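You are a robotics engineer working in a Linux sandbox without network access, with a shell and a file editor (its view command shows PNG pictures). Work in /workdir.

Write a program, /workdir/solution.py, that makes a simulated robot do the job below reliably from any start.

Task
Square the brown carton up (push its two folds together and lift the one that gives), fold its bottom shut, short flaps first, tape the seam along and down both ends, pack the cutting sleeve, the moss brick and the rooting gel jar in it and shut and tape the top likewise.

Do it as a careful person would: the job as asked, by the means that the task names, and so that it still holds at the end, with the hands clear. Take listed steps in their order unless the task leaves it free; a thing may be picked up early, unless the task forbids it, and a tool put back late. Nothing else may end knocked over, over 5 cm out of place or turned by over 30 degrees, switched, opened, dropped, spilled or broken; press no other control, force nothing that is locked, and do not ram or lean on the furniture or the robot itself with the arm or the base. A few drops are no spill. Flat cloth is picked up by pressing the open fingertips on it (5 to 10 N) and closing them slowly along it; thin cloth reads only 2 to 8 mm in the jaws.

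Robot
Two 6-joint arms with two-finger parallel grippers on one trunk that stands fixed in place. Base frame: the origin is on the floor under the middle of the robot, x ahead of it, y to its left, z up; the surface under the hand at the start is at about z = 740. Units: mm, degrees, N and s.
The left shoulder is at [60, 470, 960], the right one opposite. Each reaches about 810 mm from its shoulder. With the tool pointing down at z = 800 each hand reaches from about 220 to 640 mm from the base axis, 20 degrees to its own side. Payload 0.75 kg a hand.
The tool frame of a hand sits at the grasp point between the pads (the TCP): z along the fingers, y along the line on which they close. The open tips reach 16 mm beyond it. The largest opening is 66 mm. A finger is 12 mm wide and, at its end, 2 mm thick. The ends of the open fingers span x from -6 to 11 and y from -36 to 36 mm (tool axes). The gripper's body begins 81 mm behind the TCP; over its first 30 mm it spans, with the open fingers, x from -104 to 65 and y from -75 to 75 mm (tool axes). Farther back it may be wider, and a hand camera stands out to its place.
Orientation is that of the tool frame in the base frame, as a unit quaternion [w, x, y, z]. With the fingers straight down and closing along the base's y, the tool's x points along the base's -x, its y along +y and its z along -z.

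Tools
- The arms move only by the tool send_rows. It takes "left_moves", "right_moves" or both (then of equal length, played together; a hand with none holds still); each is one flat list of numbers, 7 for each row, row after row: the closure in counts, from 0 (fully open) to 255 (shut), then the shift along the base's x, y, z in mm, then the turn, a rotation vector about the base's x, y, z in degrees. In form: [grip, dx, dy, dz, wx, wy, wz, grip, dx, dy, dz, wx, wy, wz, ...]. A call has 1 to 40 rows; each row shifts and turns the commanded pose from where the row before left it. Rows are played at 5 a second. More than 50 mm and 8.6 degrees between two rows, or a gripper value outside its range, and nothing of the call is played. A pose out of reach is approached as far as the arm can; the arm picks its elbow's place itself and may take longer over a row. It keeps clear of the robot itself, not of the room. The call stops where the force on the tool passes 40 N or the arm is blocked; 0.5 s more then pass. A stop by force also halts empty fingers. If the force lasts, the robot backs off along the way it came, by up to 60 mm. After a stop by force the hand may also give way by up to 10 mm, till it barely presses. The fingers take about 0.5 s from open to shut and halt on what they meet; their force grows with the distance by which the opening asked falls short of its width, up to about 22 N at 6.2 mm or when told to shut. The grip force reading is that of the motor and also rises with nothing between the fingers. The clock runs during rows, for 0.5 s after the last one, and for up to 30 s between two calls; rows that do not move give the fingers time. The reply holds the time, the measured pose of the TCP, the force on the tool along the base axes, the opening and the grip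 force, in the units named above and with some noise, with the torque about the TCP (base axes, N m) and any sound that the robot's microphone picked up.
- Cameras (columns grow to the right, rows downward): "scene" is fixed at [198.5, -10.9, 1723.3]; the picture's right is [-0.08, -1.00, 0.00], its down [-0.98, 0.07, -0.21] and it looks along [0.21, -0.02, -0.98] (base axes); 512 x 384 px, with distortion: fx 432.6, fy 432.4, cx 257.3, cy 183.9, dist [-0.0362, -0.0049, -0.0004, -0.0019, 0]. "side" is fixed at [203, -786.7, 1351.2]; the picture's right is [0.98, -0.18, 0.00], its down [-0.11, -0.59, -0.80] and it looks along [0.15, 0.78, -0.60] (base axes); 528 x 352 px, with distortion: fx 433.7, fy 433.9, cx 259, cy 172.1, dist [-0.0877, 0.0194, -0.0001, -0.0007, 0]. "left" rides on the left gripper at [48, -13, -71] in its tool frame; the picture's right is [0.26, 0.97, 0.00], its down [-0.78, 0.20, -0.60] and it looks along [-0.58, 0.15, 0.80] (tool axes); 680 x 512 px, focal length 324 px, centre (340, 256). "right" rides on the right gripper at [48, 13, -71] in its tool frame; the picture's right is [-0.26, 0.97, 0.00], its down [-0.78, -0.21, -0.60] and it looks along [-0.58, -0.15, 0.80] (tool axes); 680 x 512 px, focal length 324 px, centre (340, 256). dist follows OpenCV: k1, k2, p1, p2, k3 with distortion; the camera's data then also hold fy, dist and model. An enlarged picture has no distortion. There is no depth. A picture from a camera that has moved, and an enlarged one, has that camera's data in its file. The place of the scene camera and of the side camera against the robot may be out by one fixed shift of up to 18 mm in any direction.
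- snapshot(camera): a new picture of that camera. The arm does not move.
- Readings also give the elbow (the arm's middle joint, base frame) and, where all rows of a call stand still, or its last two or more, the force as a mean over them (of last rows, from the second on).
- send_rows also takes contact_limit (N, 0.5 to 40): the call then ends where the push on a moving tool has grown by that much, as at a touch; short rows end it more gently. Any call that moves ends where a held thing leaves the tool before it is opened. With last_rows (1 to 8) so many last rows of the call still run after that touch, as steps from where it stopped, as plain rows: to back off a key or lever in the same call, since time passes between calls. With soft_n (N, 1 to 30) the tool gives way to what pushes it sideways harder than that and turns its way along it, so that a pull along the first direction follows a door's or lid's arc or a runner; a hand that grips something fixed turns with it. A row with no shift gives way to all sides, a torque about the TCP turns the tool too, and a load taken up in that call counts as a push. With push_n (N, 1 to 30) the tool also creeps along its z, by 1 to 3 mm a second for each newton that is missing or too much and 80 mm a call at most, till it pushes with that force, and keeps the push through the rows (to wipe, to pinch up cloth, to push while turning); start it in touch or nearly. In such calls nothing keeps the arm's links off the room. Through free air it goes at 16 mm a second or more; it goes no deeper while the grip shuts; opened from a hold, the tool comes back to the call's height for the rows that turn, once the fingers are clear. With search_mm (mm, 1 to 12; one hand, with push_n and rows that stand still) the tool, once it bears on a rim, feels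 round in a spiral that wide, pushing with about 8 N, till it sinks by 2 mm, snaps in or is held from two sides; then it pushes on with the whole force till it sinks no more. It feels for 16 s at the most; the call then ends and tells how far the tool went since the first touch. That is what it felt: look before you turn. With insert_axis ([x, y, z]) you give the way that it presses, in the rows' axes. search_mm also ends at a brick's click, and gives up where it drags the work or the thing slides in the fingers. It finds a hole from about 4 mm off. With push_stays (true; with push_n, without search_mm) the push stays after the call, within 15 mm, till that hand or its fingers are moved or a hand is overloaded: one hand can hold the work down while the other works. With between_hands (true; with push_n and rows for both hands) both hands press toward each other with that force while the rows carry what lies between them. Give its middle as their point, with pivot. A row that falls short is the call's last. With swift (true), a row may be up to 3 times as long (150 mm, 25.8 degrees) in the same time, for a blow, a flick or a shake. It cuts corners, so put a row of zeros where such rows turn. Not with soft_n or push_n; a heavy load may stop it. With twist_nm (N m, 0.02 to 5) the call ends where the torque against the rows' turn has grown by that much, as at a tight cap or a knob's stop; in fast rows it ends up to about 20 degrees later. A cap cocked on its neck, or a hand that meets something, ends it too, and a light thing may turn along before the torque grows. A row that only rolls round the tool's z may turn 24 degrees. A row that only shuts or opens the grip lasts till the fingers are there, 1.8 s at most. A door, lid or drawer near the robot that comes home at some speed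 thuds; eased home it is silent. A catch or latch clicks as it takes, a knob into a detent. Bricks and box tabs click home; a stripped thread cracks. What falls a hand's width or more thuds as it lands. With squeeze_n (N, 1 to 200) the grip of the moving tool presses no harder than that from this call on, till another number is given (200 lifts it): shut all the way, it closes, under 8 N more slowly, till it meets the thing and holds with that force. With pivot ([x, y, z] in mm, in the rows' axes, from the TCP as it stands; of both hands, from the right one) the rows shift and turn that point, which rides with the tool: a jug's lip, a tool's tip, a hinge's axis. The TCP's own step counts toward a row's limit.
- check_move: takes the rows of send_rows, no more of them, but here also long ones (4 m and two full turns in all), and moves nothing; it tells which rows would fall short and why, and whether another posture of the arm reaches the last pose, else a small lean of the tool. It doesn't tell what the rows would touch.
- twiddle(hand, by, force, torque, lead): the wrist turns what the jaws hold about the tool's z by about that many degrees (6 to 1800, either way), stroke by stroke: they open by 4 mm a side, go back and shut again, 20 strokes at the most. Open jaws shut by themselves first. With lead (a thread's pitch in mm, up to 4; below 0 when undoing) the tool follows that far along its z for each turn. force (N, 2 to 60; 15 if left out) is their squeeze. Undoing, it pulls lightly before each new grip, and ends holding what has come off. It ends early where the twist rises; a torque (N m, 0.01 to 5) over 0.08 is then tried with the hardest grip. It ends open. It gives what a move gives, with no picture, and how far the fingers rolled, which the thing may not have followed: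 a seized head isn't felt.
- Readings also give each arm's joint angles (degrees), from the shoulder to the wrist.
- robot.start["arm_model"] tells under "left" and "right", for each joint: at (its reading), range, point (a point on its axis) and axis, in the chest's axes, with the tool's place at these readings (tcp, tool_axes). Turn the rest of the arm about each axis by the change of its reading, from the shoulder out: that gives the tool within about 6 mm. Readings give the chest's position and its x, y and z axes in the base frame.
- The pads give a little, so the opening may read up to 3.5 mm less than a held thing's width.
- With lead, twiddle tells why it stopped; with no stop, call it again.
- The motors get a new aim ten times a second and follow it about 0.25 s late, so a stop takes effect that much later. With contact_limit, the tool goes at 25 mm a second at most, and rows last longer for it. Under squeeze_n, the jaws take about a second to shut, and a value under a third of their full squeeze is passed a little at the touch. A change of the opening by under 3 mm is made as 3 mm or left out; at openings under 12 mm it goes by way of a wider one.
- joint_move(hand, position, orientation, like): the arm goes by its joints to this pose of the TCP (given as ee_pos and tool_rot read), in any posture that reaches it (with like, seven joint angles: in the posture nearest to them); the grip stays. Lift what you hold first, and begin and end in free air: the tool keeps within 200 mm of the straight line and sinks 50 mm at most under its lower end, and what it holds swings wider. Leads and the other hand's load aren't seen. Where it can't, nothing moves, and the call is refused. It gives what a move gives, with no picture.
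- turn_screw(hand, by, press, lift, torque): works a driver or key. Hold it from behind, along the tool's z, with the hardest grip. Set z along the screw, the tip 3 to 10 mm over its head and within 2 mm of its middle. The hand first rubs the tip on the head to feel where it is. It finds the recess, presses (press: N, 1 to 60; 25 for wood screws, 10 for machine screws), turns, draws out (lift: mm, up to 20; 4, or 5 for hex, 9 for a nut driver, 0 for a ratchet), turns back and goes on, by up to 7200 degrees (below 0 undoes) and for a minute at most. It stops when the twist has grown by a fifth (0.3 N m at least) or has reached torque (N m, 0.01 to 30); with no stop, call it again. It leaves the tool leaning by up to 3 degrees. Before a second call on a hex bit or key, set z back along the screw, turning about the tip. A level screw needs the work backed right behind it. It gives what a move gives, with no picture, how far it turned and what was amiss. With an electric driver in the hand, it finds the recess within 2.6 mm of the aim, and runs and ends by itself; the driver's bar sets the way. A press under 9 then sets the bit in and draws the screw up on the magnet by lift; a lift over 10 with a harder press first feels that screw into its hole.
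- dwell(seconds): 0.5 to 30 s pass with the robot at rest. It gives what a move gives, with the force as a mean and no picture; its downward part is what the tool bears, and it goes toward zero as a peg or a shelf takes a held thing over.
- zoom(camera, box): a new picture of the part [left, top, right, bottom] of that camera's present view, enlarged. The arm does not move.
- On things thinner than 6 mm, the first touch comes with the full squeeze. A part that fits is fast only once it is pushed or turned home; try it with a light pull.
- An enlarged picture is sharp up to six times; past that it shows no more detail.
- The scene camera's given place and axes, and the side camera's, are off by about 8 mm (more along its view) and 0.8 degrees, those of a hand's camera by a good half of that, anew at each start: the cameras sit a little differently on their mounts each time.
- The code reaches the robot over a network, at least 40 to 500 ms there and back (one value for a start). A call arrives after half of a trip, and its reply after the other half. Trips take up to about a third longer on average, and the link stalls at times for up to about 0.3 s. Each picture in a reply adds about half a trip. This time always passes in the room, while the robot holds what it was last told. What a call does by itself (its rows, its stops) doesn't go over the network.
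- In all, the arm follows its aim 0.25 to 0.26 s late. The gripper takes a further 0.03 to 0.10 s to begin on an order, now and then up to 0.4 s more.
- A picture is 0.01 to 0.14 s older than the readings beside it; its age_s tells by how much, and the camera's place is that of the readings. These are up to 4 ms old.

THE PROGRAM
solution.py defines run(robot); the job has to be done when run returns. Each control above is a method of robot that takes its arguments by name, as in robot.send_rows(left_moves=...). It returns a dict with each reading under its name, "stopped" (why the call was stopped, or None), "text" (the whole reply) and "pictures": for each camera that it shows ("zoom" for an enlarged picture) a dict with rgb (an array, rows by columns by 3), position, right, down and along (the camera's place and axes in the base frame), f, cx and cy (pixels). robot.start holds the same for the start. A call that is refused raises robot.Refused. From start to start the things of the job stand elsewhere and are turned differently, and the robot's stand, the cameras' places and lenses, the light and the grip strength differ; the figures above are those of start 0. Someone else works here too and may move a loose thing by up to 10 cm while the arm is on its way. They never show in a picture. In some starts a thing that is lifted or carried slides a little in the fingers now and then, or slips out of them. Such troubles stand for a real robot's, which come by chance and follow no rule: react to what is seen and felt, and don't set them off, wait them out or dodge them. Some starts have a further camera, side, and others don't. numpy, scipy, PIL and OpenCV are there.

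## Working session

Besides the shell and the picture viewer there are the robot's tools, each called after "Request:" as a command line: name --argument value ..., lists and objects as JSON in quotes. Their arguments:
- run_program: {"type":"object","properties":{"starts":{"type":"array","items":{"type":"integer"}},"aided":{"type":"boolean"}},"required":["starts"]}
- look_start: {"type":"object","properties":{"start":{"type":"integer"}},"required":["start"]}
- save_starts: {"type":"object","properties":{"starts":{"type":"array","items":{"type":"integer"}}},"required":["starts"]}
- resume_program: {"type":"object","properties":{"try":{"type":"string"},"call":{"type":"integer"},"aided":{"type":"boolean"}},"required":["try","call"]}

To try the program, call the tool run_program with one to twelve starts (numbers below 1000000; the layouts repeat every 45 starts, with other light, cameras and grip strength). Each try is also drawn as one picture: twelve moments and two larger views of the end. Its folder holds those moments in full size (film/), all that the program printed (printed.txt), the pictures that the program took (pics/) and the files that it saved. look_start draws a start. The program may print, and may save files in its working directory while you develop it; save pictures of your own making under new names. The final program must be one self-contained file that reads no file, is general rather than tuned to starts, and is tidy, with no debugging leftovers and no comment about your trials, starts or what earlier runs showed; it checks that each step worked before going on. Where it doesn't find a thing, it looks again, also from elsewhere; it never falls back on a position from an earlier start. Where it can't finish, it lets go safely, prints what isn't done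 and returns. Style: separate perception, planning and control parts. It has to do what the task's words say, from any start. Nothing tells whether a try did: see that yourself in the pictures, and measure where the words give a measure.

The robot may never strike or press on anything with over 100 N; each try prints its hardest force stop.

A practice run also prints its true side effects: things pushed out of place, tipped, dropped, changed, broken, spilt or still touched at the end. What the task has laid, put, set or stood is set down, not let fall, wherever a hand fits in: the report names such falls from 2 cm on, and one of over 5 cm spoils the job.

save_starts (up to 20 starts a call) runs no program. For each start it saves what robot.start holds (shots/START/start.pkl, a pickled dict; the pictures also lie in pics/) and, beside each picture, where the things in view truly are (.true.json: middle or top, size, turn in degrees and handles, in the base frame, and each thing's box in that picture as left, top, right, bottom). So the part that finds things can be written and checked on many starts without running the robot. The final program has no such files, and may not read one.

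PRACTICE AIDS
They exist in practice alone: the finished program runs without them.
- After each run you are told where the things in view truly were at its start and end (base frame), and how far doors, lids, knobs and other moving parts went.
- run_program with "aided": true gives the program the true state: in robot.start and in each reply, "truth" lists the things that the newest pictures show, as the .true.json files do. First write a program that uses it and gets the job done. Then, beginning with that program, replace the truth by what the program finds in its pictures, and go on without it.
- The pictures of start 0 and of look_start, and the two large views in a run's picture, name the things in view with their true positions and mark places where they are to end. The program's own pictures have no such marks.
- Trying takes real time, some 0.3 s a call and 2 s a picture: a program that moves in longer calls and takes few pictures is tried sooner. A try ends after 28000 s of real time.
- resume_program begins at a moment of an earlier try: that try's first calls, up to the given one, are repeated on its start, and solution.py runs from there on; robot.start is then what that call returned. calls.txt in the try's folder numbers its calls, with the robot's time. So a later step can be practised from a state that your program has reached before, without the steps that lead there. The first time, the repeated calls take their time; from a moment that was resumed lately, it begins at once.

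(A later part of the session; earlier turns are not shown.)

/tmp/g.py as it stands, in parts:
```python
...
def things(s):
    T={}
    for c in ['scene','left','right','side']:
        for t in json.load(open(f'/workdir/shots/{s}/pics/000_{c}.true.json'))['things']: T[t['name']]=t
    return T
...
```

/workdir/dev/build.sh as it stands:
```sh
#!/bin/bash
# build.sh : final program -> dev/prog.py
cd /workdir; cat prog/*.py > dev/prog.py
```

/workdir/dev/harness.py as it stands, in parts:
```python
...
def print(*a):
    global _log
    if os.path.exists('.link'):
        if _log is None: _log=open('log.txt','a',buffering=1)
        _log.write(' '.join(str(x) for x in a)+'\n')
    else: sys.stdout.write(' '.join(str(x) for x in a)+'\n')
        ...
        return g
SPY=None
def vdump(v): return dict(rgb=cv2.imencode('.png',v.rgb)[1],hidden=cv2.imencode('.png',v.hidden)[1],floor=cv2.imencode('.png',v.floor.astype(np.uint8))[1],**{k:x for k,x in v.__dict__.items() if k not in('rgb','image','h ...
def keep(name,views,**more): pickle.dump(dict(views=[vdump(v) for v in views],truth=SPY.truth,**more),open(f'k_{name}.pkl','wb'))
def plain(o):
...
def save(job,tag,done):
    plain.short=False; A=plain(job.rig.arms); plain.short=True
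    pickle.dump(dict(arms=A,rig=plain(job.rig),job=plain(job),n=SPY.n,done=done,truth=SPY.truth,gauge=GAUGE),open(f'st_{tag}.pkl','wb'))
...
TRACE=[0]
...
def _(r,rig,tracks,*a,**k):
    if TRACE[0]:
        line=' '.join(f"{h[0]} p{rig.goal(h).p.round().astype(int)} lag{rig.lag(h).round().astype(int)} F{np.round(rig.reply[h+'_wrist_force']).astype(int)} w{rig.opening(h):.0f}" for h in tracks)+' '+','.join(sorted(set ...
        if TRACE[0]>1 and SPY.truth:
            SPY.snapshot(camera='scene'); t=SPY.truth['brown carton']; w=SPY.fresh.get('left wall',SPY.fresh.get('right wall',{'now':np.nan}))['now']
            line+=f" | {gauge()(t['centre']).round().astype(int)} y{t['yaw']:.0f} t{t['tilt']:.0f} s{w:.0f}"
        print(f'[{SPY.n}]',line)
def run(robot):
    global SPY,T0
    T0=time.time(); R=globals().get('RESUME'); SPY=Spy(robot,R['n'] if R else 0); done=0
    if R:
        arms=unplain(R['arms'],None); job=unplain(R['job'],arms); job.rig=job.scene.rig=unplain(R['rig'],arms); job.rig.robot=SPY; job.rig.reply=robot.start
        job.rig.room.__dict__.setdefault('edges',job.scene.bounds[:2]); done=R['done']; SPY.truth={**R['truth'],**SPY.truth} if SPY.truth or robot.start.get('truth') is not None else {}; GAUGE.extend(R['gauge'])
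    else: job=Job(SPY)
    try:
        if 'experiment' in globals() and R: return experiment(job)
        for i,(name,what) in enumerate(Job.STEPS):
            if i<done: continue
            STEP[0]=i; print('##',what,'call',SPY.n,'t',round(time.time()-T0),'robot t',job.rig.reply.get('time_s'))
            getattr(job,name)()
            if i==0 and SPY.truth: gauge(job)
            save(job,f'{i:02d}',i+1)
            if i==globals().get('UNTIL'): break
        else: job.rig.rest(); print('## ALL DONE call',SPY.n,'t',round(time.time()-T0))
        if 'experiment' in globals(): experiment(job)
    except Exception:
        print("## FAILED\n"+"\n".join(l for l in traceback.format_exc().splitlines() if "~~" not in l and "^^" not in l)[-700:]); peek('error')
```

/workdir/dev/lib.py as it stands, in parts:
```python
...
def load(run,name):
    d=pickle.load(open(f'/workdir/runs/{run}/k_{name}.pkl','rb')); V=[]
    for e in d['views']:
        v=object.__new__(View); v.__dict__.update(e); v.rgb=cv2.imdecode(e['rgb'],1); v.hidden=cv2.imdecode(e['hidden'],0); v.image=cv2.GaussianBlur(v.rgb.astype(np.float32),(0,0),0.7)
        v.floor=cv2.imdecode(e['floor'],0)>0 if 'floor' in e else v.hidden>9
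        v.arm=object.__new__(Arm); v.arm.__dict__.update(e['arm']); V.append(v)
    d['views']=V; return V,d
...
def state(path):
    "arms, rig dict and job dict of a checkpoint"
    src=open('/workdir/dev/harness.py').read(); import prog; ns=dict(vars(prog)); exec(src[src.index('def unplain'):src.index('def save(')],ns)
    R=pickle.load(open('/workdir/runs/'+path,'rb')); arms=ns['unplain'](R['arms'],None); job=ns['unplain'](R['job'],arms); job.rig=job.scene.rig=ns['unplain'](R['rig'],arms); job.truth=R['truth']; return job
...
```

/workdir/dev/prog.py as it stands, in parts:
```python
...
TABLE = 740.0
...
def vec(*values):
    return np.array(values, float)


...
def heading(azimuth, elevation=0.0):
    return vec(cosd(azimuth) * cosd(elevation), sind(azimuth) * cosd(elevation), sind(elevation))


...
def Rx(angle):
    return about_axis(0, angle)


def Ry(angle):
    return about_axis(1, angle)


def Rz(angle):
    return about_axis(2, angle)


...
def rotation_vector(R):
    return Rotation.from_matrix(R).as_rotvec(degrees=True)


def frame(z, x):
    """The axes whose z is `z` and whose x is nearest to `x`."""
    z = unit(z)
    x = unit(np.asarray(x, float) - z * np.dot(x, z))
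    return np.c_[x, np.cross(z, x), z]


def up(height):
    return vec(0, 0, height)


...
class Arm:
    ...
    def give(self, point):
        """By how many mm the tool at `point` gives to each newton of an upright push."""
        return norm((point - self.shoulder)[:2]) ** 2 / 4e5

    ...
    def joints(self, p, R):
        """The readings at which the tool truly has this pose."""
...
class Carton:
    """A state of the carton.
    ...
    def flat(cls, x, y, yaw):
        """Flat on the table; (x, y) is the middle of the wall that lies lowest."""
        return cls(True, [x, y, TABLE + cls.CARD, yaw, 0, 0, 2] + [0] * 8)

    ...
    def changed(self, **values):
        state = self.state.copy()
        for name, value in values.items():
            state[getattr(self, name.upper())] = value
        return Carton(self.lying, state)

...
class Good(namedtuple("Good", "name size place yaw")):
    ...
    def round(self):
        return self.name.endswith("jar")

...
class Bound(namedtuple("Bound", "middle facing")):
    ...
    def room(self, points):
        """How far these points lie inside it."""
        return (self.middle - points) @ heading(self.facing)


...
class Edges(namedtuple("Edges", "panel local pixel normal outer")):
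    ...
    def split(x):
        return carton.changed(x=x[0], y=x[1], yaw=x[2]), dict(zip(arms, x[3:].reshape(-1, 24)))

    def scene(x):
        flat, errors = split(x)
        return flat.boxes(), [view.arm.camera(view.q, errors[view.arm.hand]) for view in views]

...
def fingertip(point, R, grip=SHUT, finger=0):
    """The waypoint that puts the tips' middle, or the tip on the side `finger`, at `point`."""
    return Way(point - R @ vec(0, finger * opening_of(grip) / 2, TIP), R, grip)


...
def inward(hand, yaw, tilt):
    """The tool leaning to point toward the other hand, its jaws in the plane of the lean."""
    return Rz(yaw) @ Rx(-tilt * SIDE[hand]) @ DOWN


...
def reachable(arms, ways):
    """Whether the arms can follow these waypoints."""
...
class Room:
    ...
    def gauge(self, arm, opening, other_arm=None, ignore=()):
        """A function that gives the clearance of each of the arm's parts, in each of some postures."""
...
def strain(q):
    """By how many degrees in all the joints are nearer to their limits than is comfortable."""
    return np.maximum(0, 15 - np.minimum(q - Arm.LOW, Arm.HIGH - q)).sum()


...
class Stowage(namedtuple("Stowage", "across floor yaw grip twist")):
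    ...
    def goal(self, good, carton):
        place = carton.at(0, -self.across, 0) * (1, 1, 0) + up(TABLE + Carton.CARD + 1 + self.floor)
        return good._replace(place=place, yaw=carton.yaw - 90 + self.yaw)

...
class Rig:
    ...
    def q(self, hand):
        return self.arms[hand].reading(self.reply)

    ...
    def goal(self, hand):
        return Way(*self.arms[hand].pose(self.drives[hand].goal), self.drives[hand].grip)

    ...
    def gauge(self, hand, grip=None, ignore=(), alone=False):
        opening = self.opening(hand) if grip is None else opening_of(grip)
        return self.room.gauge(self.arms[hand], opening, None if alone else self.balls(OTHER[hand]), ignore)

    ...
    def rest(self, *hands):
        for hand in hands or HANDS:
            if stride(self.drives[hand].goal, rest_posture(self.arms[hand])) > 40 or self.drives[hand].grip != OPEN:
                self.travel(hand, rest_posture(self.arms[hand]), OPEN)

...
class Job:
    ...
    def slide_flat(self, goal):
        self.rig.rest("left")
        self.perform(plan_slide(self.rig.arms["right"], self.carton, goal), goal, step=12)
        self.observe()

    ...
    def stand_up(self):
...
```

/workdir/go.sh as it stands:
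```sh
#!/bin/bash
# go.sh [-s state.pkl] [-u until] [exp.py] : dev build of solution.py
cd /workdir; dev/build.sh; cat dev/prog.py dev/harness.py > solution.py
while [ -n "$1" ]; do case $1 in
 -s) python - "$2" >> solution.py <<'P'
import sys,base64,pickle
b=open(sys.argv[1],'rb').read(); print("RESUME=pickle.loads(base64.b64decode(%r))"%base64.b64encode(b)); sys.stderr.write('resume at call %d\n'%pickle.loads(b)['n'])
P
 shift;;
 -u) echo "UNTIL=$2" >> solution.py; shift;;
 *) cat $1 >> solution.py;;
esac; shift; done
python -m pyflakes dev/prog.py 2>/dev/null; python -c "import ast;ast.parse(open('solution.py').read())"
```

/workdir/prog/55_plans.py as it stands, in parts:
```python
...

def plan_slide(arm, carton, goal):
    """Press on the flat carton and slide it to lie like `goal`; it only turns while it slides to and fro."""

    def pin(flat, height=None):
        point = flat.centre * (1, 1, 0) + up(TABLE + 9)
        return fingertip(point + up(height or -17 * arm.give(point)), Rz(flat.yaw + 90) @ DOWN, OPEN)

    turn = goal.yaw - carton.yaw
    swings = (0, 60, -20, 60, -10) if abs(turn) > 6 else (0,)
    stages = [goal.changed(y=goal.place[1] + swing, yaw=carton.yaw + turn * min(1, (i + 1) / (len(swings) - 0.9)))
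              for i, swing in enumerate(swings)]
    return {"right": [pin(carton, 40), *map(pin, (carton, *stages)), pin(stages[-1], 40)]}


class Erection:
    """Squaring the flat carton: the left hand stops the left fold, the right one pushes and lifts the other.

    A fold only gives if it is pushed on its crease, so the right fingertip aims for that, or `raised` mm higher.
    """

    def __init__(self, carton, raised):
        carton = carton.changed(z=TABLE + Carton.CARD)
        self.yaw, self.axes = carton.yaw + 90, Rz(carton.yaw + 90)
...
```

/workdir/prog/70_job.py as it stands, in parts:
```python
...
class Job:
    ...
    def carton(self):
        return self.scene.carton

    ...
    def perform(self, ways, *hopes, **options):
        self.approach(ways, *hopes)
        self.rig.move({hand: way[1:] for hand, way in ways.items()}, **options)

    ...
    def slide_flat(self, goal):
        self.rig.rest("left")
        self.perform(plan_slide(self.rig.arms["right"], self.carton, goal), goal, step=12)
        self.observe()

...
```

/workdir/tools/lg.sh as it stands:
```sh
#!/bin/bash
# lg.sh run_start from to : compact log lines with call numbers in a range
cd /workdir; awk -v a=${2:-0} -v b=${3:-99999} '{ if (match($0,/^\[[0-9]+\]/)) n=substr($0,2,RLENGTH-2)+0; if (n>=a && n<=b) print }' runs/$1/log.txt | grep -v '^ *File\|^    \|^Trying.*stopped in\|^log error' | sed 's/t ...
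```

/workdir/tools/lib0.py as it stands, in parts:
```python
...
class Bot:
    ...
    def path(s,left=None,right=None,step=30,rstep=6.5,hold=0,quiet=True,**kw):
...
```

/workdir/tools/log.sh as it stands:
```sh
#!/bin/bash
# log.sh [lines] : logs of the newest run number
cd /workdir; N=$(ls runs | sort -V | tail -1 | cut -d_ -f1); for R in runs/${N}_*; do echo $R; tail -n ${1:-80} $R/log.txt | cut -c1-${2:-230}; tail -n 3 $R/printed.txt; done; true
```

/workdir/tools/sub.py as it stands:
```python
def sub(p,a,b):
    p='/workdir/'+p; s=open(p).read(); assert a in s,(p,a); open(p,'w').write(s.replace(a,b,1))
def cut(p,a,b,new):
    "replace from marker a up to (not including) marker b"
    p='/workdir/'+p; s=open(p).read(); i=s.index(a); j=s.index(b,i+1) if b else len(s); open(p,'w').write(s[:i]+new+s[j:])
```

```bash
cd /workdir && sed -n 138,152p runs/090_start7/calls.txt | cut -c1-260; echo; sed -n 162,176p runs/090_start4/calls.txt | cut -c1-260; ls runs/090_start4/pics | tail -n +1 | awk -F_ '$1>=164 && $1<=176' | tr '\n' ' '
```

```text
138 306.1 s send_rows
139 306.3 s snapshot
140 309.7 s send_rows
141 312.6 s send_rows
142 315.9 s send_rows
143 316.8 s send_rows
144 316.9 s snapshot
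145 325.9 s send_rows
146 327.1 s send_rows
147 331.9 s send_rows
148 332.0 s snapshot
149 336.7 s send_rows
150 336.9 s snapshot
151 337.4 s snapshot
152 342.2 s send_rows

162 310.8 s send_rows
163 310.9 s snapshot
164 314.3 s send_rows
165 316.9 s send_rows
166 317.7 s send_rows
167 318.4 s send_rows
168 319.2 s send_rows
169 319.3 s snapshot
170 324.9 s send_rows
171 329.6 s send_rows
172 329.6 s snapshot
173 334.4 s send_rows
174 334.4 s snapshot
175 334.9 s snapshot
176 339.6 s send_rows
174_left.json 174_left.png 176_left.json 176_left.png 
```

```bash
cd /workdir && sed -n 139,146p runs/091_start7/calls.txt; PYTHONPATH=tools python - <<'E'
from sub import *
sub('dev/harness.py',"""    if TRACE[0]:
        line=""","""    for h in tracks:
        d=rig.q(h)-rig.drives[h].goal
        if np.abs(d).max()>6: print(f'[{SPY.n}] OFF',h,'q',rig.q(h).round(),'goal',rig.drives[h].goal.round())
    if TRACE[0]:
        line=""")
sub('dev/harness.py',"R=globals().get('RESUME'); SPY","R=min(RESUMES,key=lambda r:abs(r['time']-robot.start['time_s']),default=None); SPY")
sub('dev/harness.py',"SPY=None\n","SPY=None\nRESUMES=[]\n")
sub('go.sh',"""print("RESUME=pickle.loads(base64.b64decode(%r))"%base64.b64encode(b)); sys.stderr.write('resume at call %d\\n'%pickle.loads(b)['n'])""",
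"""import os; n=pickle.loads(b)['n']; t=[float(l.split()[1]) for l in open(os.path.dirname(sys.argv[1])+'/calls.txt') if l.split()[0]==str(n)][0]
print("RESUMES.append(dict(pickle.loads(base64.b64decode(%r)),time=%r))"%(base64.b64encode(b),t)); sys.stderr.write('%s: resume at call %d\\n'%(sys.argv[1],n))""")
E
cat > exp/h1.py <<'E'
def experiment(job):
    rig=job.rig; goal = Carton.flat(400, job.scene.site[1] - 97, -94); TRACE[0]=1
    job.slide_flat(goal)
E
./go.sh -s runs/090_start7/st_01.pkl -s runs/090_start4/st_01.pkl exp/h1.py
```

```text
139 306.3 s snapshot
140 309.7 s send_rows
141 312.6 s send_rows
142 312.7 s snapshot
143 316.1 s send_rows
144 316.2 s snapshot
145 317.8 s send_rows
146 318.0 s snapshotruns/090_start7/st_01.pkl: resume at call 139
runs/090_start4/st_01.pkl: resume at call 163
```

Request:
resume_program --try "090_start4" --call 163 --aided true

```text
start 4: the program ran to its end; ended at 333 s after 10 calls; force stops 0; side effects: none; picture: runs/092_start4/film.png
truly, at the start (base frame, mm): brown carton middle [474.0, -281.0, 742.0], turned -99.0 degrees; cutting sleeve middle [558.0, 2.0, 759.0], turned -90.0 degrees; brown carton inside top [430.0, -274.0, 818.0], turned -99.0 degrees; moss brick middle [450.0, 21.0, 756.0], turned -71.0 degrees; rooting gel jar middle [366.0, -1.0, 760.0], turned -100.0 degrees; brown carton back bottom flap middle [364.0, -416.0, 751.0], turned to 0.0 degrees (shut 90.0, open 0.0); brown carton left bottom flap middle [396.0, -233.0, 748.0], turned to 0.0 degrees (shut 90.0, open 0.0); brown carton back wall middle [452.0, -429.0, 751.0], turned to 178.0 degrees (shut 90.0, open 0.0); brown carton front bottom flap middle [386.0, -267.0, 742.0], turned to 0.0 degrees (shut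 90.0, open 0.0); brown carton left wall middle [480.0, -246.0, 748.0], turned to 2.0 degrees (shut 90.0, open 0.0); brown carton back top flap middle [539.0, -442.0, 751.0], turned to 0.0 degrees (shut 90.0, open 0.0); brown carton front top flap middle [562.0, -294.0, 742.0], turned to 0.0 degrees (shut 90.0, open 0.0); brown carton left top flap middle [564.0, -259.0, 748.0], turned to 0.0 degrees (shut 90.0, open 0.0); carton leaflet middle [738.0, -63.0, 873.0], turned -96.0 degrees; red tape gun middle [428.0, -669.0, 769.0], turned -4.0 degrees
truly, at the end (base frame, mm): brown carton middle [420.0, -133.0, 742.0], turned -99.0 degrees; cutting sleeve middle [558.0, 247.0, 759.0], turned 0.0 degrees; brown carton inside top [376.0, -126.0, 818.0], turned -99.0 degrees; moss brick middle [420.0, 250.0, 756.0], turned 0.0 degrees; rooting gel jar middle [328.0, 249.0, 760.0], turned -69.0 degrees; brown carton left bottom flap middle [342.0, -85.0, 748.0], turned to 0.0 degrees (shut 90.0, open 0.0); brown carton back bottom flap middle [308.0, -266.0, 751.0], turned to 0.0 degrees (shut 90.0, open 0.0); brown carton front bottom flap middle [332.0, -119.0, 742.0], turned to 0.0 degrees (shut 90.0, open 0.0); brown carton back wall middle [395.0, -281.0, 751.0], turned to 178.0 degrees (shut 90.0, open 0.0); brown carton left wall middle [426.0, -98.0, 748.0], turned to 2.0 degrees (shut 90.0, open 0.0); brown carton back top flap middle [483.0, -295.0, 751.0], turned to 0.0 degrees (shut 90.0, open 0.0); brown carton left top flap middle [509.0, -112.0, 748.0], turned to 0.0 degrees (shut 90.0, open 0.0); brown carton front top flap middle [508.0, -148.0, 742.0], turned to 0.0 degrees (shut 90.0, open 0.0); red tape gun middle [428.0, -669.0, 769.0], turned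 -4.0 degrees
truly, parts that move: brown carton back bottom flap turns from 90 (shut) to 0 (open) degrees: 0 at the start, 0 to 0 on the way, 0 at the end; brown carton left bottom flap turns from 90 (shut) to 0 (open) degrees: 0 at the start, 0 to 0 on the way, 0 at the end; brown carton back wall turns from 90 (shut) to 0 (open) degrees: 178 at the start, 178 to 178 on the way, 178 at the end; brown carton front bottom flap turns from 90 (shut) to 0 (open) degrees: 0 at the start, 0 to 0 on the way, 0 at the end; brown carton left wall turns from 90 (shut) to 0 (open) degrees: 2 at the start, 2 to 2 on the way, 2 at the end; brown carton back top flap turns from 90 (shut) to 0 (open) degrees: 0 at the start, 0 to 0 on the way, 0 at the end; brown carton front top flap turns from 90 (shut) to 0 (open) degrees: 0 at the start, 0 to 0 on the way, 0 at the end; brown carton left top flap turns from 90 (shut) to 0 (open) degrees: 0 at the start, 0 to 0 on the way, 0 at the end
```

```bash
cd /workdir && tools/log.sh 40 200
```

```text
runs/092_start4
[163] > slide_flat
[164] l p[ 330  430 1090] lag[-2 -2 -3] F[ 1 -1 -5] w66 
[165] r p[ 469 -353  805] lag[ 4 -1  0] F[1 2 3] w66 
[166] r p[ 469 -353  805] lag[-1  1  0] F[ 8  1 -2] w66 
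[168] r p[ 395 -187  805] lag[-3  0 -2] F[-1 -2 -5] w66 
[169] l p[ 305  -52 1032] lag[0 2 0] F[-5 12 -3] w66 
[171] r p[ 299 -369 1027] lag[-3  2  0] F[7 0 1] w66 
[173] EST 1 [ 424.4 -131.   743.1  -99.4    1.9] [ 0.9  0.  -0.9  0.8] 0.64
```

```bash
cd /workdir && python - <<'E'
import pickle,glob,numpy as np
np.set_printoptions(precision=1,suppress=True,linewidth=200)
for f in sorted(glob.glob('runs/090_start4/k_h*.pkl'))[:4]+sorted(glob.glob('runs/092_start4/k_h*.pkl'))+sorted(glob.glob('runs/090_start7/k_h*.pkl'))[:3]:
    k=pickle.load(open(f,'rb')); v=k['views'][0]
    print(f,v['q'],k['guess'][1][:7],v['arm']['errors'][:6])
print(list(v))
E
cat runs/092_start4/calls.txt | tail -12; ls runs/090_start4/film
```

```text
runs/090_start4/k_h169.pkl [ 15.5  27.8 101.8   0.3  51.5  20.5] [ 480.  -278.9  743.7  -98.7    0.1    0.2    2.1] [ 0.1 -0.5 -0.2 -0.5 -1.3  3.9]
runs/090_start4/k_h179.pkl [ 40.9  25.9 105.3   0.3  50.2 -18.3] [ 308.  -154.9  743.1  -34.5    0.1    0.3    2.7] [ 0.1 -0.5 -0.2 -0.5 -1.3  3.9]
runs/090_start4/k_h192.pkl [ 41.1  26.4 104.3   0.2  50.9  -8.3] [ 318.  -140.3  743.1  -44.2    0.     0.2    2.6] [ 0.1 -0.5 -0.2 -0.5 -1.3  3.9]
runs/090_start4/k_h205.pkl [ 41.7  26.8 103.5   0.1  51.3  -6. ] [ 319.1 -134.4  742.2  -45.6    0.6    0.8    3.8] [ 0.1 -0.5 -0.2 -0.5 -1.3  3.9]
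runs/092_start4/k_h167.pkl [ 15.4  27.7 101.9   0.8  52.   20.2] [ 480.  -278.9  743.7  -98.7    0.1    0.2    2.1] [ 0.1 -0.5 -0.2 -0.5 -1.3  3.9]
runs/090_start7/k_h144.pkl [ 29.3  17.8 120.   -1.9  44.8  55.1] [ 395.9 -228.3  742.1 -112.4    0.2    0.2    1.9] [-0.1  0.1 -0.2  1.8 -2.  -3.5]
runs/090_start7/k_h155.pkl [ 41.1  28.8 100.5  -2.2  53.   24.2] [ 360.8 -118.3  742.2  -69.8   -0.     0.2    2.1] [-0.1  0.1 -0.2  1.8 -2.  -3.5]
runs/090_start7/k_h165.pkl [ 41.9  27.8 102.5  -1.8  52.2  12.4] [ 336.4 -125.5  742.4  -57.2   -0.3    0.1    1.8] [-0.1  0.1 -0.2  1.8 -2.  -3.5]
['rgb', 'hidden', 'floor', 'q', 'focal', 'centre', 'size', 'white', 'eye', 'axes', 'arm']
162 310.8 s send_rows
163 310.9 s snapshot
164 314.3 s send_rows
165 317.0 s send_rows
166 317.7 s send_rows
167 317.8 s snapshot
168 323.5 s send_rows
169 328.1 s send_rows
170 328.2 s snapshot
171 332.9 s send_rows
172 332.9 s snapshot
173 333.4 s snapshot
00_0s.png
01_26s.png
02_52s.png
03_94s.png
04_132s.png
05_179s.png
06_226s.png
07_282s.png
08_335s.png
09_425s.png
10_483s.png
11_513s.png
```

```bash
cd /workdir && python - <<'E'
from PIL import Image
import glob
fs=['runs/090_start4/film/07_282s.png','runs/090_start4/film/08_335s.png','runs/090_start4/film/09_425s.png']+sorted(glob.glob('runs/090_start7/film/*'))[8:9]
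ims=[Image.open(f).convert('RGB') for f in fs]; print(ims[0].size)
w,h=ims[0].size; o=Image.new('RGB',(2*w,2*h))
for i,im in enumerate(ims): o.paste(im,((i%2)*w,(i//2)*h))
o.save('view/a.png')
E
```

```text
(640, 400)
```

View /workdir/view/a.png

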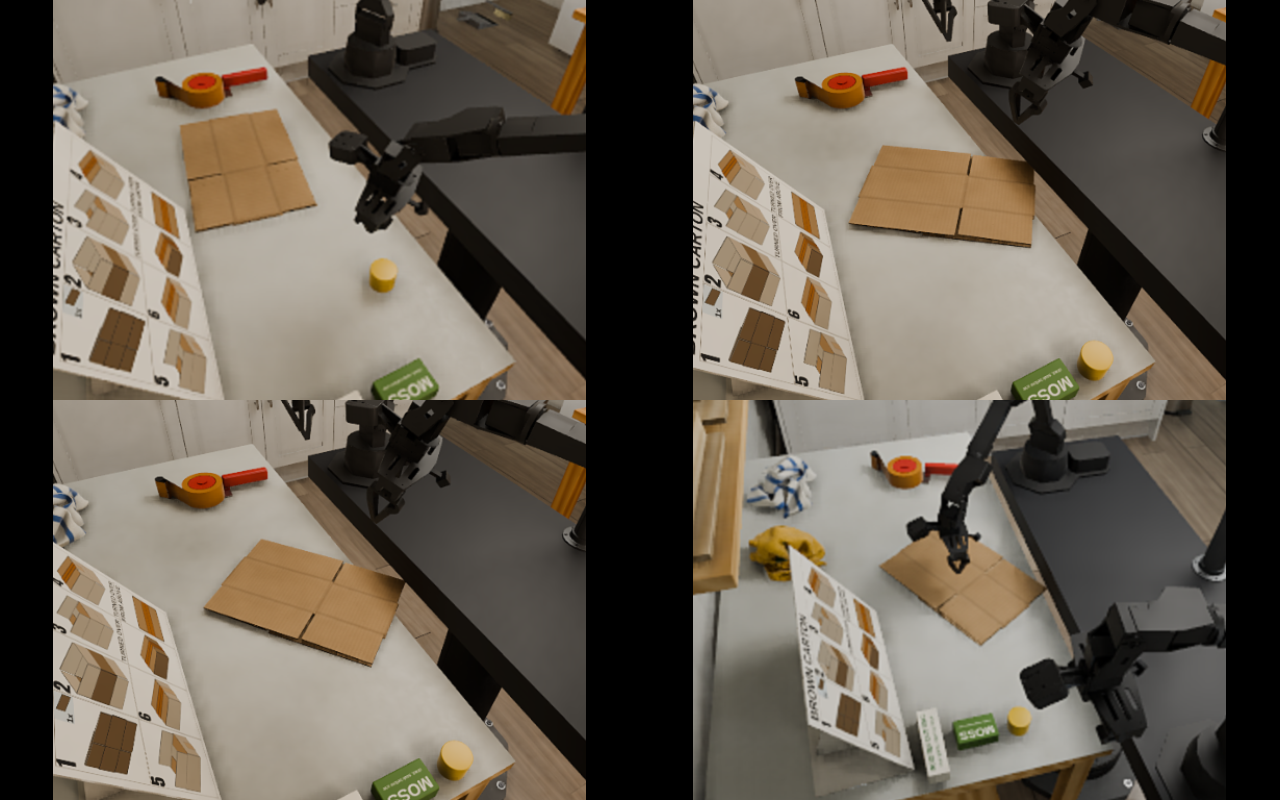

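```bash
cd /workdir && PYTHONPATH=tools python - <<'E'
from sub import *
cut('prog/55_plans.py','def plan_slide(','class Erection:','''def plan_slide(arms, carton, goal):
    """Press on the flat carton and slide it to lie like `goal`; also gives how it ends.

    It takes both hands to turn it. Where the left one does not reach, the right one only brings it nearer.
    """

    def ways(end, pins):
        stages = [Carton(True, carton.state + share * (end.state - carton.state)) for share in np.linspace(0, 1, 5)]

        def pin(hand, flat, height=None):
            point = (flat.place + heading(flat.yaw) * pins[hand]) * (1, 1, 0) + up(TABLE + 10)
            return fingertip(point + up(height or -13 * arms[hand].give(point)), inward(hand, 0, 40))

        return {hand: [pin(hand, carton, 45), *(pin(hand, flat) for flat in stages), pin(hand, end, 45)] for hand in pins}, end

    both = ways(goal, {"left": -80, "right": 100})
    return both if reachable(arms, both[0]) else ways(goal.changed(yaw=carton.yaw), {"right": -10})


''')
sub('prog/70_job.py','''        self.rig.rest("left")
        self.perform(plan_slide(self.rig.arms["right"], self.carton, goal), goal, step=12)
''','''        self.rig.rest("left")
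        self.perform(*plan_slide(self.rig.arms, self.carton, goal), step=12)
''')
E
./go.sh; cat dev/lib.py | head -60; ls dev; grep -c "> open_up" runs/090*/log.txt; grep -c "> stand_up" runs/090*/log.txt
```

```text
import sys,pickle,time,glob,os; sys.path.insert(0,'/workdir/dev')
from prog import *
np.set_printoptions(precision=1,suppress=True,linewidth=200)
def load(run,name):
    d=pickle.load(open(f'/workdir/runs/{run}/k_{name}.pkl','rb')); V=[]
    for e in d['views']:
        v=object.__new__(View); v.__dict__.update(e); v.rgb=cv2.imdecode(e['rgb'],1); v.hidden=cv2.imdecode(e['hidden'],0); v.image=cv2.GaussianBlur(v.rgb.astype(np.float32),(0,0),0.7)
        v.floor=cv2.imdecode(e['floor'],0)>0 if 'floor' in e else v.hidden>9
        v.arm=object.__new__(Arm); v.arm.__dict__.update(e['arm']); V.append(v)
    d['views']=V; return V,d
def show(ims,cols=3,scale=1.0,out='/workdir/view/a.png'):
    ims=[cv2.resize(np.clip(i,0,255).astype(np.uint8),None,fx=scale,fy=scale,interpolation=cv2.INTER_AREA if scale<1 else cv2.INTER_CUBIC) for i in ims]; ims=[i[:,:,::-1] if i.ndim==3 else np.dstack([i]*3) for i in ims]
    h=max(i.shape[0] for i in ims); w=max(i.shape[1] for i in ims); M=np.zeros((-(-len(ims)//cols)*h,cols*w,3),np.uint8)
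    for k,i in enumerate(ims): M[k//cols*h:k//cols*h+i.shape[0],k%cols*w:k%cols*w+i.shape[1]]=i
    cv2.imwrite(out,M)
def dots(im,uv,col=(0,0,255),r=1):
    for u in np.reshape(uv,(-1,2)):
        if np.abs(u).max()<5000: cv2.circle(im,(int(u[0]*16+.5),int(u[1]*16+.5)),int(r*16),col,-1,cv2.LINE_AA,4)
    return im
import json
def state(path):
    "arms, rig dict and job dict of a checkpoint"
    src=open('/workdir/dev/harness.py').read(); import prog; ns=dict(vars(prog)); exec(src[src.index('def unplain'):src.index('def save(')],ns)
    R=pickle.load(open('/workdir/runs/'+path,'rb')); arms=ns['unplain'](R['arms'],None); job=ns['unplain'](R['job'],arms); job.rig=job.scene.rig=ns['unplain'](R['rig'],arms); job.truth=R['truth']; return job
def picview(job,f,opening=66):
    j=json.load(open(f[:-4]+'.json')); h='left' if 'left' in f.split('/')[-1] else 'right'; arm=job.rig.arms[h]
    R=frame(j['along'],j['right'])@arm.eye_axes.T; q=arm.solve(vec(*j['position'])-R@arm.eye,R)
    v=View(dict(rgb=cv2.imread(f)[:,:,::-1].copy(),**j),arm,q,opening,([],[])); v.white=job.rig.white(h); return v
def overlay(v,carton,col=(0,0,255)):
    im=v.rgb.copy(); e=visible_edges(carton.boxes(),v,6); return dots(im,e.pixel,col,1.2)
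build.sh
dry.py
harness.py
lib.py
prog.py
t_cal.py
t_col.py
t_fing.py
t_fit.py
t_g2.py
t_goods.py
t_gun.py
t_hov.py
t_loc.py
t_ops.py
t_over.py
t_p2.py
t_p3.py
t_p4.py
t_pack.py
t_park.py
t_q.py
t_reach.py
t_roll.py
t_s.py
t_table.py
t_tape.py
runs/090_start10/log.txt:1
runs/090_start21/log.txt:4
runs/090_start28/log.txt:1
runs/090_start33/log.txt:1
runs/090_start4/log.txt:1
runs/090_start7/log.txt:1
runs/090_start10/log.txt:1
runs/090_start21/log.txt:5
runs/090_start28/log.txt:1
runs/090_start33/log.txt:3
runs/090_start4/log.txt:0
runs/090_start7/log.txt:0
```

```bash
cd /workdir && cat > dev/t_slide.py <<'E'
from lib import *
job=state('090_start4/st_01.pkl'); rig=job.rig
goal=Carton.flat(400,-112,-94); n2=0
for s in range(45):
    T={t['name']:t for f in glob.glob(f'/workdir/shots/{s}/pics/*true.json') for t in (lambda j:j if isinstance(j,list) else j.get('things',j.get('truth',[])))(json.load(open(f)))}
    t=T['brown carton']; c=Carton.flat(*t['centre'][:2],t['yaw'])
    w,e=plan_slide(rig.arms,c,goal); ok=reachable(rig.arms,w); two=len(w)==2; n2+=two
    o=''
    if not two: w2,_=plan_slide(rig.arms,e,goal); o=f'then {len(w2)}'
    rig.room.things={k:v for k,v in rig.room.things.items() if k in('table','trunk')}
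    cl=min(rig.room.gauge(rig.arms[h],0,None,['table'])(rig.arms[h].joints(p.p,p.R)).min() for h in w for p in w[h]) if ok else 0
    st=max(strain(rig.arms[h].joints(p.p,p.R)) for h in w for p in w[h]) if ok else 0
    if not ok or not two or cl<20 or st>5: print(s,c.state[:4],ok,two,o,round(cl),round(st))
print(n2)
E
cd dev && python t_slide.py; cd ..; tools/lg.sh 090_start33 163 290 130
```

```text
3 [ 428.  -191.   743.5 -106. ] True False then 2 132 0
4 [ 474.  -281.   743.5  -99. ] True False then 2 131 0
5 [ 430.  -195.   743.5  -90. ] True False then 2 129 0
7 [ 388.  -233.   743.5 -113. ] True False then 2 121 0
8 [ 412.  -128.   743.5 -116. ] True True  98 8
9 [ 458.   -78.   743.5 -114. ] True True  123 8
10 [ 307.  -167.   743.5  -98. ] True True  23 11
11 [ 407.  -182.   743.5 -102. ] True True  116 13
13 [ 398.  -235.   743.5  -98. ] True False then 2 129 0
[163] EST 1 [ 395.7 -116.1 743.5 -89.8 1.9] [0.3 0. 0.2 0.3] 0.94 sleeve[563, 254, 759] y-90 t0 brick[475, 244, 756] y0 t0 gun[449
[196] EST 1 [ 397.6 -122.5 742.9 -88.6 84. ] [-0.4 0. 0.5 0.2] 0.84
[196] > stand_up
[218] EST 1 [ 397.2 -122.6 743.1 -88.7 83.7] [-1. 2.1 0.4 0.1] 0.71
[218] > stand_up
[241] EST 1 [ 397.7 -122.6 743.8 -88.5 83.7] [-1. 2. 0.8 0. ] 0.93
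[241] > stand_up
[263] EST 0 [374. -27.6 867.5 -90. 83.9] [ 0.8 0.6 -0.2 -0.9] 0.7
## fold the bottom shut call 263 t 498 robot t 498.4
[263] > fold_flaps 87.0
[263] > fold_short_flaps 87.0 2
[277] EST 0 [375.4 -30.7 867.1 88.7 87.9] [ -0.8 101.5 -0.9 99.2] 0.6
[277] > turn 0
[290] EST 0 [370. -13.1 866.7 44.2 92.2] [-0.4 91.9 -4. 93.6] 0.76
[290] > turn 0Traceback (most recent call last):
  File "/workdir/dev/t_slide.py", line 6, in <module>
    t=T['brown carton']; c=Carton.flat(*t['centre'][:2],t['yaw'])
      ~^^^^^^^^^^^^^^^^
KeyError: 'brown carton'
```

```bash
cd /workdir && sed -i "s/    t=T\['brown carton'\]; /    if 'brown carton' not in T: continue\n    t=T['brown carton']; /" dev/t_slide.py && (cd dev && python t_slide.py | tail -n +10) ; cat > exp/h1.py <<'E'
def experiment(job):
    rig=job.rig
    if job.carton.shear<10:
        goal = Carton.flat(400, job.scene.site[1] - 97, -94); TRACE[0]=1
        for i in range(2): job.slide_flat(goal)
        job.slide_flat(Carton.flat(420,-130,-65)); job.slide_flat(goal)
    else:
        TRACE[0]=2; job.stand_up()
E
./go.sh -s runs/090_start7/st_01.pkl -s runs/090_start4/st_01.pkl -s runs/090_start33/st_c196.pkl -s runs/090_start21/st_c277.pkl exp/h1.py; sed -n 196,218p runs/090_start33/calls.txt | tr '\n' ';'
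```

```text
18 [ 472.  -168.   743.5  -82. ] True False then 2 128 0
20 [ 381.  -202.   743.5 -111. ] True False then 2 114 0
21 [ 373.  -171.   743.5  -61. ] True True  64 10
23 [ 375.  -129.   743.5  -88. ] True True  102 6
25 [371.  -78.  743.5 -89. ] True True  99 6
26 [ 359.  -230.   743.5  -78. ] True True  72 14
29 [ 405.  -139.   743.5  -87. ] True True  123 5
31 [ 353.  -138.   743.5 -102. ] True True  62 6
32 [ 394.  -153.   743.5 -103. ] True True  101 6
34 [356.  -83.  743.5 -93. ] True True  80 7
36 [ 361.  -230.   743.5  -80. ] True True  77 14
37 [ 448.   -76.   743.5 -110. ] True True  123 5
38 [ 372.  -159.   743.5  -91. ] True True  100 8
39 [ 488.  -129.   743.5  -76. ] True True  123 11
40 [ 404.  -166.   743.5 -113. ] True True  94 13
41 [ 456.  -228.   743.5  -93. ] True False then 2 130 0
42 [ 456.  -189.   743.5 -100. ] True False then 2 131 0
43 [ 430.  -145.   743.5  -90. ] True True  123 7
44 [ 430.  -145.   743.5  -90. ] True True  123 7
35
196 378.5 s snapshot;197 382.8 s send_rows;198 390.2 s send_rows;199 391.0 s send_rows;200 391.8 s send_rows;201 392.5 s send_rows;202 392.6 s snapshot;203 393.5 s send_rows;204 394.3 s send_rows;205 395.1 s send_rows;206 395.8 s send_rows;207 397.6 s send_rows;208 402.6 s send_rows;209 403.8 s send_rows;210 404.5 s send_rows;211 406.1 s send_rows;212 408.7 s send_rows;213 410.3 s send_rows;214 413.8 s send_rows;215 413.8 s snapshot;216 417.5 s send_rows;217 417.6 s snapshot;218 421.3 s snapshot;runs/090_start7/st_01.pkl: resume at call 139
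runs/090_start4/st_01.pkl: resume at call 163
runs/090_start33/st_c196.pkl: resume at call 196
runs/090_start21/st_c277.pkl: resume at call 277
```

Request:
resume_program --try "090_start7" --call 139 --aided true

```text
start 7: the program ran to its end; ended at 420 s after 52 calls; force stops 0; side effects: none; picture: runs/093_start7/film.png
truly, at the start (base frame, mm): brown carton middle [388.0, -233.0, 742.0], turned -113.0 degrees; cutting sleeve middle [513.0, 70.0, 759.0], turned -112.0 degrees; brown carton inside top [347.0, -216.0, 818.0], turned -113.0 degrees; moss brick middle [419.0, 42.0, 756.0], turned -90.0 degrees; rooting gel jar middle [328.0, 83.0, 760.0], turned -78.0 degrees; brown carton back top flap middle [412.0, -406.0, 751.0], turned to 0.0 degrees (shut 90.0, open 0.0); brown carton back wall middle [330.0, -372.0, 751.0], turned to 178.0 degrees (shut 90.0, open 0.0); brown carton front top flap middle [470.0, -268.0, 742.0], turned to 0.0 degrees (shut 90.0, open 0.0); brown carton left top flap middle [480.0, -234.0, 748.0], turned to 0.0 degrees (shut 90.0, open 0.0); brown carton left wall middle [402.0, -201.0, 748.0], turned to 2.0 degrees (shut 90.0, open 0.0); brown carton right top flap middle [395.0, -437.0, 744.0], turned to -0.0 degrees (shut 90.0, open 0.0); brown carton right wall middle [316.0, -404.0, 744.0], turned to 2.0 degrees (shut 90.0, open 0.0); brown carton back bottom flap middle [248.0, -337.0, 751.0], turned to 0.0 degrees (shut 90.0, open 0.0); brown carton front bottom flap middle [306.0, -199.0, 742.0], turned to 0.0 degrees (shut 90.0, open 0.0); brown carton left bottom flap middle [323.0, -168.0, 748.0], turned to 0.0 degrees (shut 90.0, open 0.0); brown carton right bottom flap middle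 [238.0, -371.0, 744.0], turned to -0.0 degrees (shut 90.0, open 0.0)
truly, at the end (base frame, mm): brown carton middle [402.0, -117.0, 742.0], turned -89.0 degrees; cutting sleeve middle [537.0, 254.0, 759.0], turned -91.0 degrees; brown carton inside top [357.0, -118.0, 818.0], turned -89.0 degrees; moss brick middle [446.0, 244.0, 756.0], turned 1.0 degrees; rooting gel jar middle [354.0, 245.0, 760.0], turned 12.0 degrees; brown carton right bottom flap middle [319.0, -303.0, 744.0], turned to -0.0 degrees (shut 90.0, open 0.0); brown carton left bottom flap middle [316.0, -83.0, 748.0], turned to 0.0 degrees (shut 90.0, open 0.0); brown carton back bottom flap middle [315.0, -268.0, 751.0], turned to 0.0 degrees (shut 90.0, open 0.0); brown carton front bottom flap middle [313.0, -118.0, 742.0], turned to 0.0 degrees (shut 90.0, open 0.0); brown carton left wall middle [401.0, -82.0, 748.0], turned to 2.0 degrees (shut 90.0, open 0.0); brown carton right wall middle [404.0, -303.0, 744.0], turned to 2.0 degrees (shut 90.0, open 0.0); brown carton back wall middle [404.0, -267.0, 751.0], turned to 178.0 degrees (shut 90.0, open 0.0); brown carton left top flap middle [486.0, -81.0, 748.0], turned to 0.0 degrees (shut 90.0, open 0.0); brown carton right top flap middle [489.0, -301.0, 744.0], turned to -0.0 degrees (shut 90.0, open 0.0); brown carton back top flap middle [492.0, -266.0, 751.0], turned to 0.0 degrees (shut 90.0, open 0.0); brown carton front top flap middle [491.0, -116.0, 742.0], turned to 0.0 degrees (shut 90.0, open 0.0)
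truly, parts that move: brown carton back top flap turns from 90 (shut) to 0 (open) degrees: 0 at the start, 0 to 0 on the way, 0 at the end; brown carton back wall turns from 90 (shut) to 0 (open) degrees: 178 at the start, 178 to 178 on the way, 178 at the end; brown carton front top flap turns from 90 (shut) to 0 (open) degrees: 0 at the start, 0 to 0 on the way, 0 at the end; brown carton left top flap turns from 90 (shut) to 0 (open) degrees: 0 at the start, 0 to 0 on the way, 0 at the end; brown carton left wall turns from 90 (shut) to 0 (open) degrees: 2 at the start, 2 to 2 on the way, 2 at the end; brown carton right top flap turns from 90 (shut) to 0 (open) degrees: -0 at the start, -0 to -0 on the way, -0 at the end; brown carton right wall turns from 90 (shut) to 0 (open) degrees: 2 at the start, 2 to 2 on the way, 2 at the end; brown carton back bottom flap turns from 90 (shut) to 0 (open) degrees: 0 at the start, 0 to 0 on the way, 0 at the end
```

Request:
resume_program --try "090_start33" --call 196 --aided true

```text
start 33: the program ran to its end; ended at 422 s after 40 calls; force stops 0; side effects: none; picture: runs/094_start33/film.png
truly, at the start (base frame, mm): brown carton middle [428.0, -28.0, 742.0], turned -78.0 degrees; cutting sleeve middle [560.0, 177.0, 759.0], turned -83.0 degrees; brown carton inside top [385.0, -37.0, 818.0], turned -78.0 degrees; moss brick middle [468.0, 169.0, 756.0], turned -113.0 degrees; rooting gel jar middle [364.0, 163.0, 760.0], turned -99.0 degrees; brown carton left bottom flap middle [338.0, -11.0, 748.0], turned to 0.0 degrees (shut 90.0, open 0.0); brown carton front bottom flap middle [342.0, -46.0, 742.0], turned to 0.0 degrees (shut 90.0, open 0.0); brown carton left wall middle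 [421.0, 7.0, 748.0], turned to 2.0 degrees (shut 90.0, open 0.0); brown carton back bottom flap middle [373.0, -193.0, 751.0], turned to 0.0 degrees (shut 90.0, open 0.0); brown carton back wall middle [460.0, -174.0, 751.0], turned to 178.0 degrees (shut 90.0, open 0.0); brown carton left top flap middle [504.0, 24.0, 748.0], turned to 0.0 degrees (shut 90.0, open 0.0); brown carton right wall middle [467.0, -209.0, 744.0], turned to 2.0 degrees (shut 90.0, open 0.0); brown carton front top flap middle [515.0, -9.0, 742.0], turned to 0.0 degrees (shut 90.0, open 0.0); brown carton back top flap middle [547.0, -156.0, 751.0], turned to 0.0 degrees (shut 90.0, open 0.0); carton leaflet middle [724.0, 195.0, 873.0], turned -91.0 degrees
truly, at the end (base frame, mm): brown carton middle [396.0, -126.0, 742.0], turned -89.0 degrees; cutting sleeve middle [563.0, 254.0, 759.0], turned -90.0 degrees; brown carton inside top [352.0, -127.0, 818.0], turned -89.0 degrees; moss brick middle [475.0, 244.0, 756.0], turned 0.0 degrees; rooting gel jar middle [383.0, 247.0, 760.0], turned -9.0 degrees; brown carton back bottom flap middle [308.0, -144.0, 895.0], turned to 0.0 degrees (shut 90.0, open 0.0); brown carton back wall middle [397.0, -142.0, 895.0], turned to 96.4 degrees (shut 90.0, open 0.0); brown carton back top flap middle [485.0, -140.0, 895.0], turned to 0.0 degrees (shut 90.0, open 0.0); brown carton right bottom flap middle [314.0, -248.0, 818.0], turned to -0.0 degrees (shut 90.0, open 0.0); brown carton left bottom flap middle [309.0, -24.0, 818.0], turned to 0.0 degrees (shut 90.0, open 0.0); brown carton right wall middle [399.0, -246.0, 818.0], turned to 83.6 degrees (shut 90.0, open 0.0); brown carton left wall middle [394.0, -22.0, 818.0], turned to 83.6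 degrees (shut 90.0, open 0.0); brown carton right top flap middle [484.0, -243.0, 818.0], turned to -0.0 degrees (shut 90.0, open 0.0); brown carton left top flap middle [478.0, -20.0, 818.0], turned to 0.0 degrees (shut 90.0, open 0.0); brown carton front bottom flap middle [307.0, -128.0, 742.0], turned to 0.2 degrees (shut 90.0, open 0.0)
truly, parts that move: brown carton left bottom flap turns from 90 (shut) to 0 (open) degrees: 0 at the start, 0 to 0 on the way, 0 at the end; brown carton front bottom flap turns from 90 (shut) to 0 (open) degrees: 0 at the start, 0 to 0.2 on the way, 0.2 at the end; brown carton left wall turns from 90 (shut) to 0 (open) degrees: 2 at the start, 2 to 135 on the way, 83.6 at the end; brown carton back bottom flap turns from 90 (shut) to 0 (open) degrees: 0 at the start, 0 to 0 on the way, 0 at the end; brown carton back wall turns from 90 (shut) to 0 (open) degrees: 178 at the start, 45 to 178 on the way, 96.4 at the end; brown carton left top flap turns from 90 (shut) to 0 (open) degrees: 0 at the start, 0 to 0 on the way, 0 at the end; brown carton right wall turns from 90 (shut) to 0 (open) degrees: 2 at the start, 2 to 135 on the way, 83.6 at the end; brown carton front top flap turns from 90 (shut) to 0 (open) degrees: 0 at the start, 0 to 0 on the way, 0 at the end
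```

```bash
cd /workdir && grep EST runs/093*/log.txt | cut -c1-100; tools/log.sh 30 200
```

```text
[150] EST 1 [ 404.2 -116.7  742.3 -111.6    1.7] [ 0.   0.  -1.7 -0.4] 0.88
[163] EST 1 [ 410.2 -109.8  742.4 -104.7    1.7] [ 0.   0.  -4.1 -0.7] 0.84
[177] EST 1 [ 432.2 -121.1  742.   -80.7    2.1] [-1.3  0.   0.1  0.6] 0.91
[191] EST 1 [ 409.4 -113.   742.8  -88.9    2.2] [-0.6  0.   0.1  0.6] 0.96
runs/094_start33
[196] > stand_up
[198] l p[ 330  430 1090] lag[0 2 0] F[ 8 -2  4] w66  | [ 398 -123  742] y-89 t0 s84
[200] r p[ 243 -178  894] lag[-3  4 23] F[-2  2  3] w66  | [ 398 -123  742] y-89 t0 s84
[202] r p[ 243 -178  894] lag[-3  4 23] F[-1  2  3] w66  | [ 398 -123  742] y-89 t0 s84
[204] r p[ 243 -178  894] lag[-3  4 23] F[-2  1  2] w66  | [ 398 -123  742] y-89 t0 s84
[206] r p[ 243 -178  894] lag[-3  4 22] F[0 1 2] w66  | [ 398 -123  742] y-89 t0 s84
[208] OFF right q [ 94.  30. 132. -90.  95.  77.] goal [  75.   33.  130. -108.   86.   77.]
[209] r p[ 343 -175  894] lag[-99   1  22] F[0 0 2] w66  | [ 398 -123  742] y-89 t0 s84
[210] OFF right q [ 94.  30. 132. -90.  95.  77.] goal [  75.   33.  130. -108.   86.   77.]
[211] r p[ 343 -175  894] lag[-99   1  23] F[0 0 1] w66  | [ 398 -123  742] y-89 t0 s84
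[212] OFF right q [ 94.  30. 132. -90.  95.  77.] goal [  75.   33.  130. -108.   86.   77.]
[213] r p[ 343 -175  894] lag[-99   1  23] F[-1  1  2] w66  | [ 398 -123  742] y-89 t0 s84
[214] OFF right q [ 94.  30. 132. -90.  95.  77.] goal [  75.   33.  130. -108.   86.   77.]
[215] r p[ 343 -175  894] lag[-99   0  22] F[-1  1  2] w66  | [ 398 -123  742] y-89 t0 s84
[216] OFF right q [ 94.  30. 132. -90.  95.  77.] goal [  75.   33.  130. -108.   86.   77.]
[217] r p[ 343 -175  894] lag[-99   1  22] F[-2 -2  5] w0  | [ 398 -123  742] y-89 t0 s84
[218] OFF right q [ 56.  25.  71.  -5.  82. -30.] goal [ 46.  45.  42.  -1.  94. -42.]
[219] r p[446 -73 948] lag[-99  -3  23] F[-6 -9 -4] w0  | [ 398 -123  742] y-89 t0 s84
[221] r p[446 -73 948] lag[-2  0  0] F[-10 -12  -4] w0  | [ 398 -123  742] y-89 t0 s84
[223] r p[446 -73 948] lag[1 1 0] F[-8 -8 -1] w0  | [ 398 -123  742] y-89 t0 s84
[225] r p[446 -73 921] lag[ 0 -1 -5] F[7 6 2] w0  | [ 398 -123  742] y-89 t0 s84
[227] r p[446 -73 921] lag[ 0 -2 -6] F[-1  1 -1] w66  | [ 398 -123  742] y-89 t0 s84
[229] r p[ 436 -113 1023] lag[-1  2 -2] F[11 12  4] w66  | [ 398 -123  742] y-89 t0 s84
[231] l p[ 281  113 1158] lag[-1  4 -2] F[-4  7 -6] w66  | [ 398 -123  742] y-89 t0 s84
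[234] r p[ 277 -174 1163] lag[ 2  2 -4] F[6 5 6] w66  | [ 398 -123  742] y-89 t0 s84
[236] EST 1 [ 397.2 -121.7  741.9  -88.6   83.8] [-1.3  0.9  0.5  0.1] 0.84
```

```bash
cd /workdir && cat > exp/h2.py <<'E'
def experiment(job):
    rig=job.rig; arm=rig.arms['right']
    p0,R0=rig.drives['right'].told
    first=True
    for tilt in (0,15,25):
      for x in (230,260,290,320,340,360,380):
        R=Ry(tilt)@Rz(-90)@Rx(90)@frame([0,0,-1],[1,0,0])
        rows=[0,*(vec(x,-176,1000)-p0),*rotation_vector(R@R0.T)]
        for k in range(20): rows+=[0,0,0,-10,0,0,0]
        r=SPY.check_move(right_moves=[float(v) for v in rows])
        if first: print(R[:,2],r['text'][:700]); first=False
        m=re.findall(r'[Rr]ows? (\d+)',r['text']); print(tilt,x,m[:2],'lowest z',1000-10*(int(m[0])-2) if m else None,r['text'][:150].replace('\n',' '))
E
./go.sh -s runs/090_start33/st_c196.pkl exp/h2.py
```

```text
runs/090_start33/st_c196.pkl: resume at call 196
```

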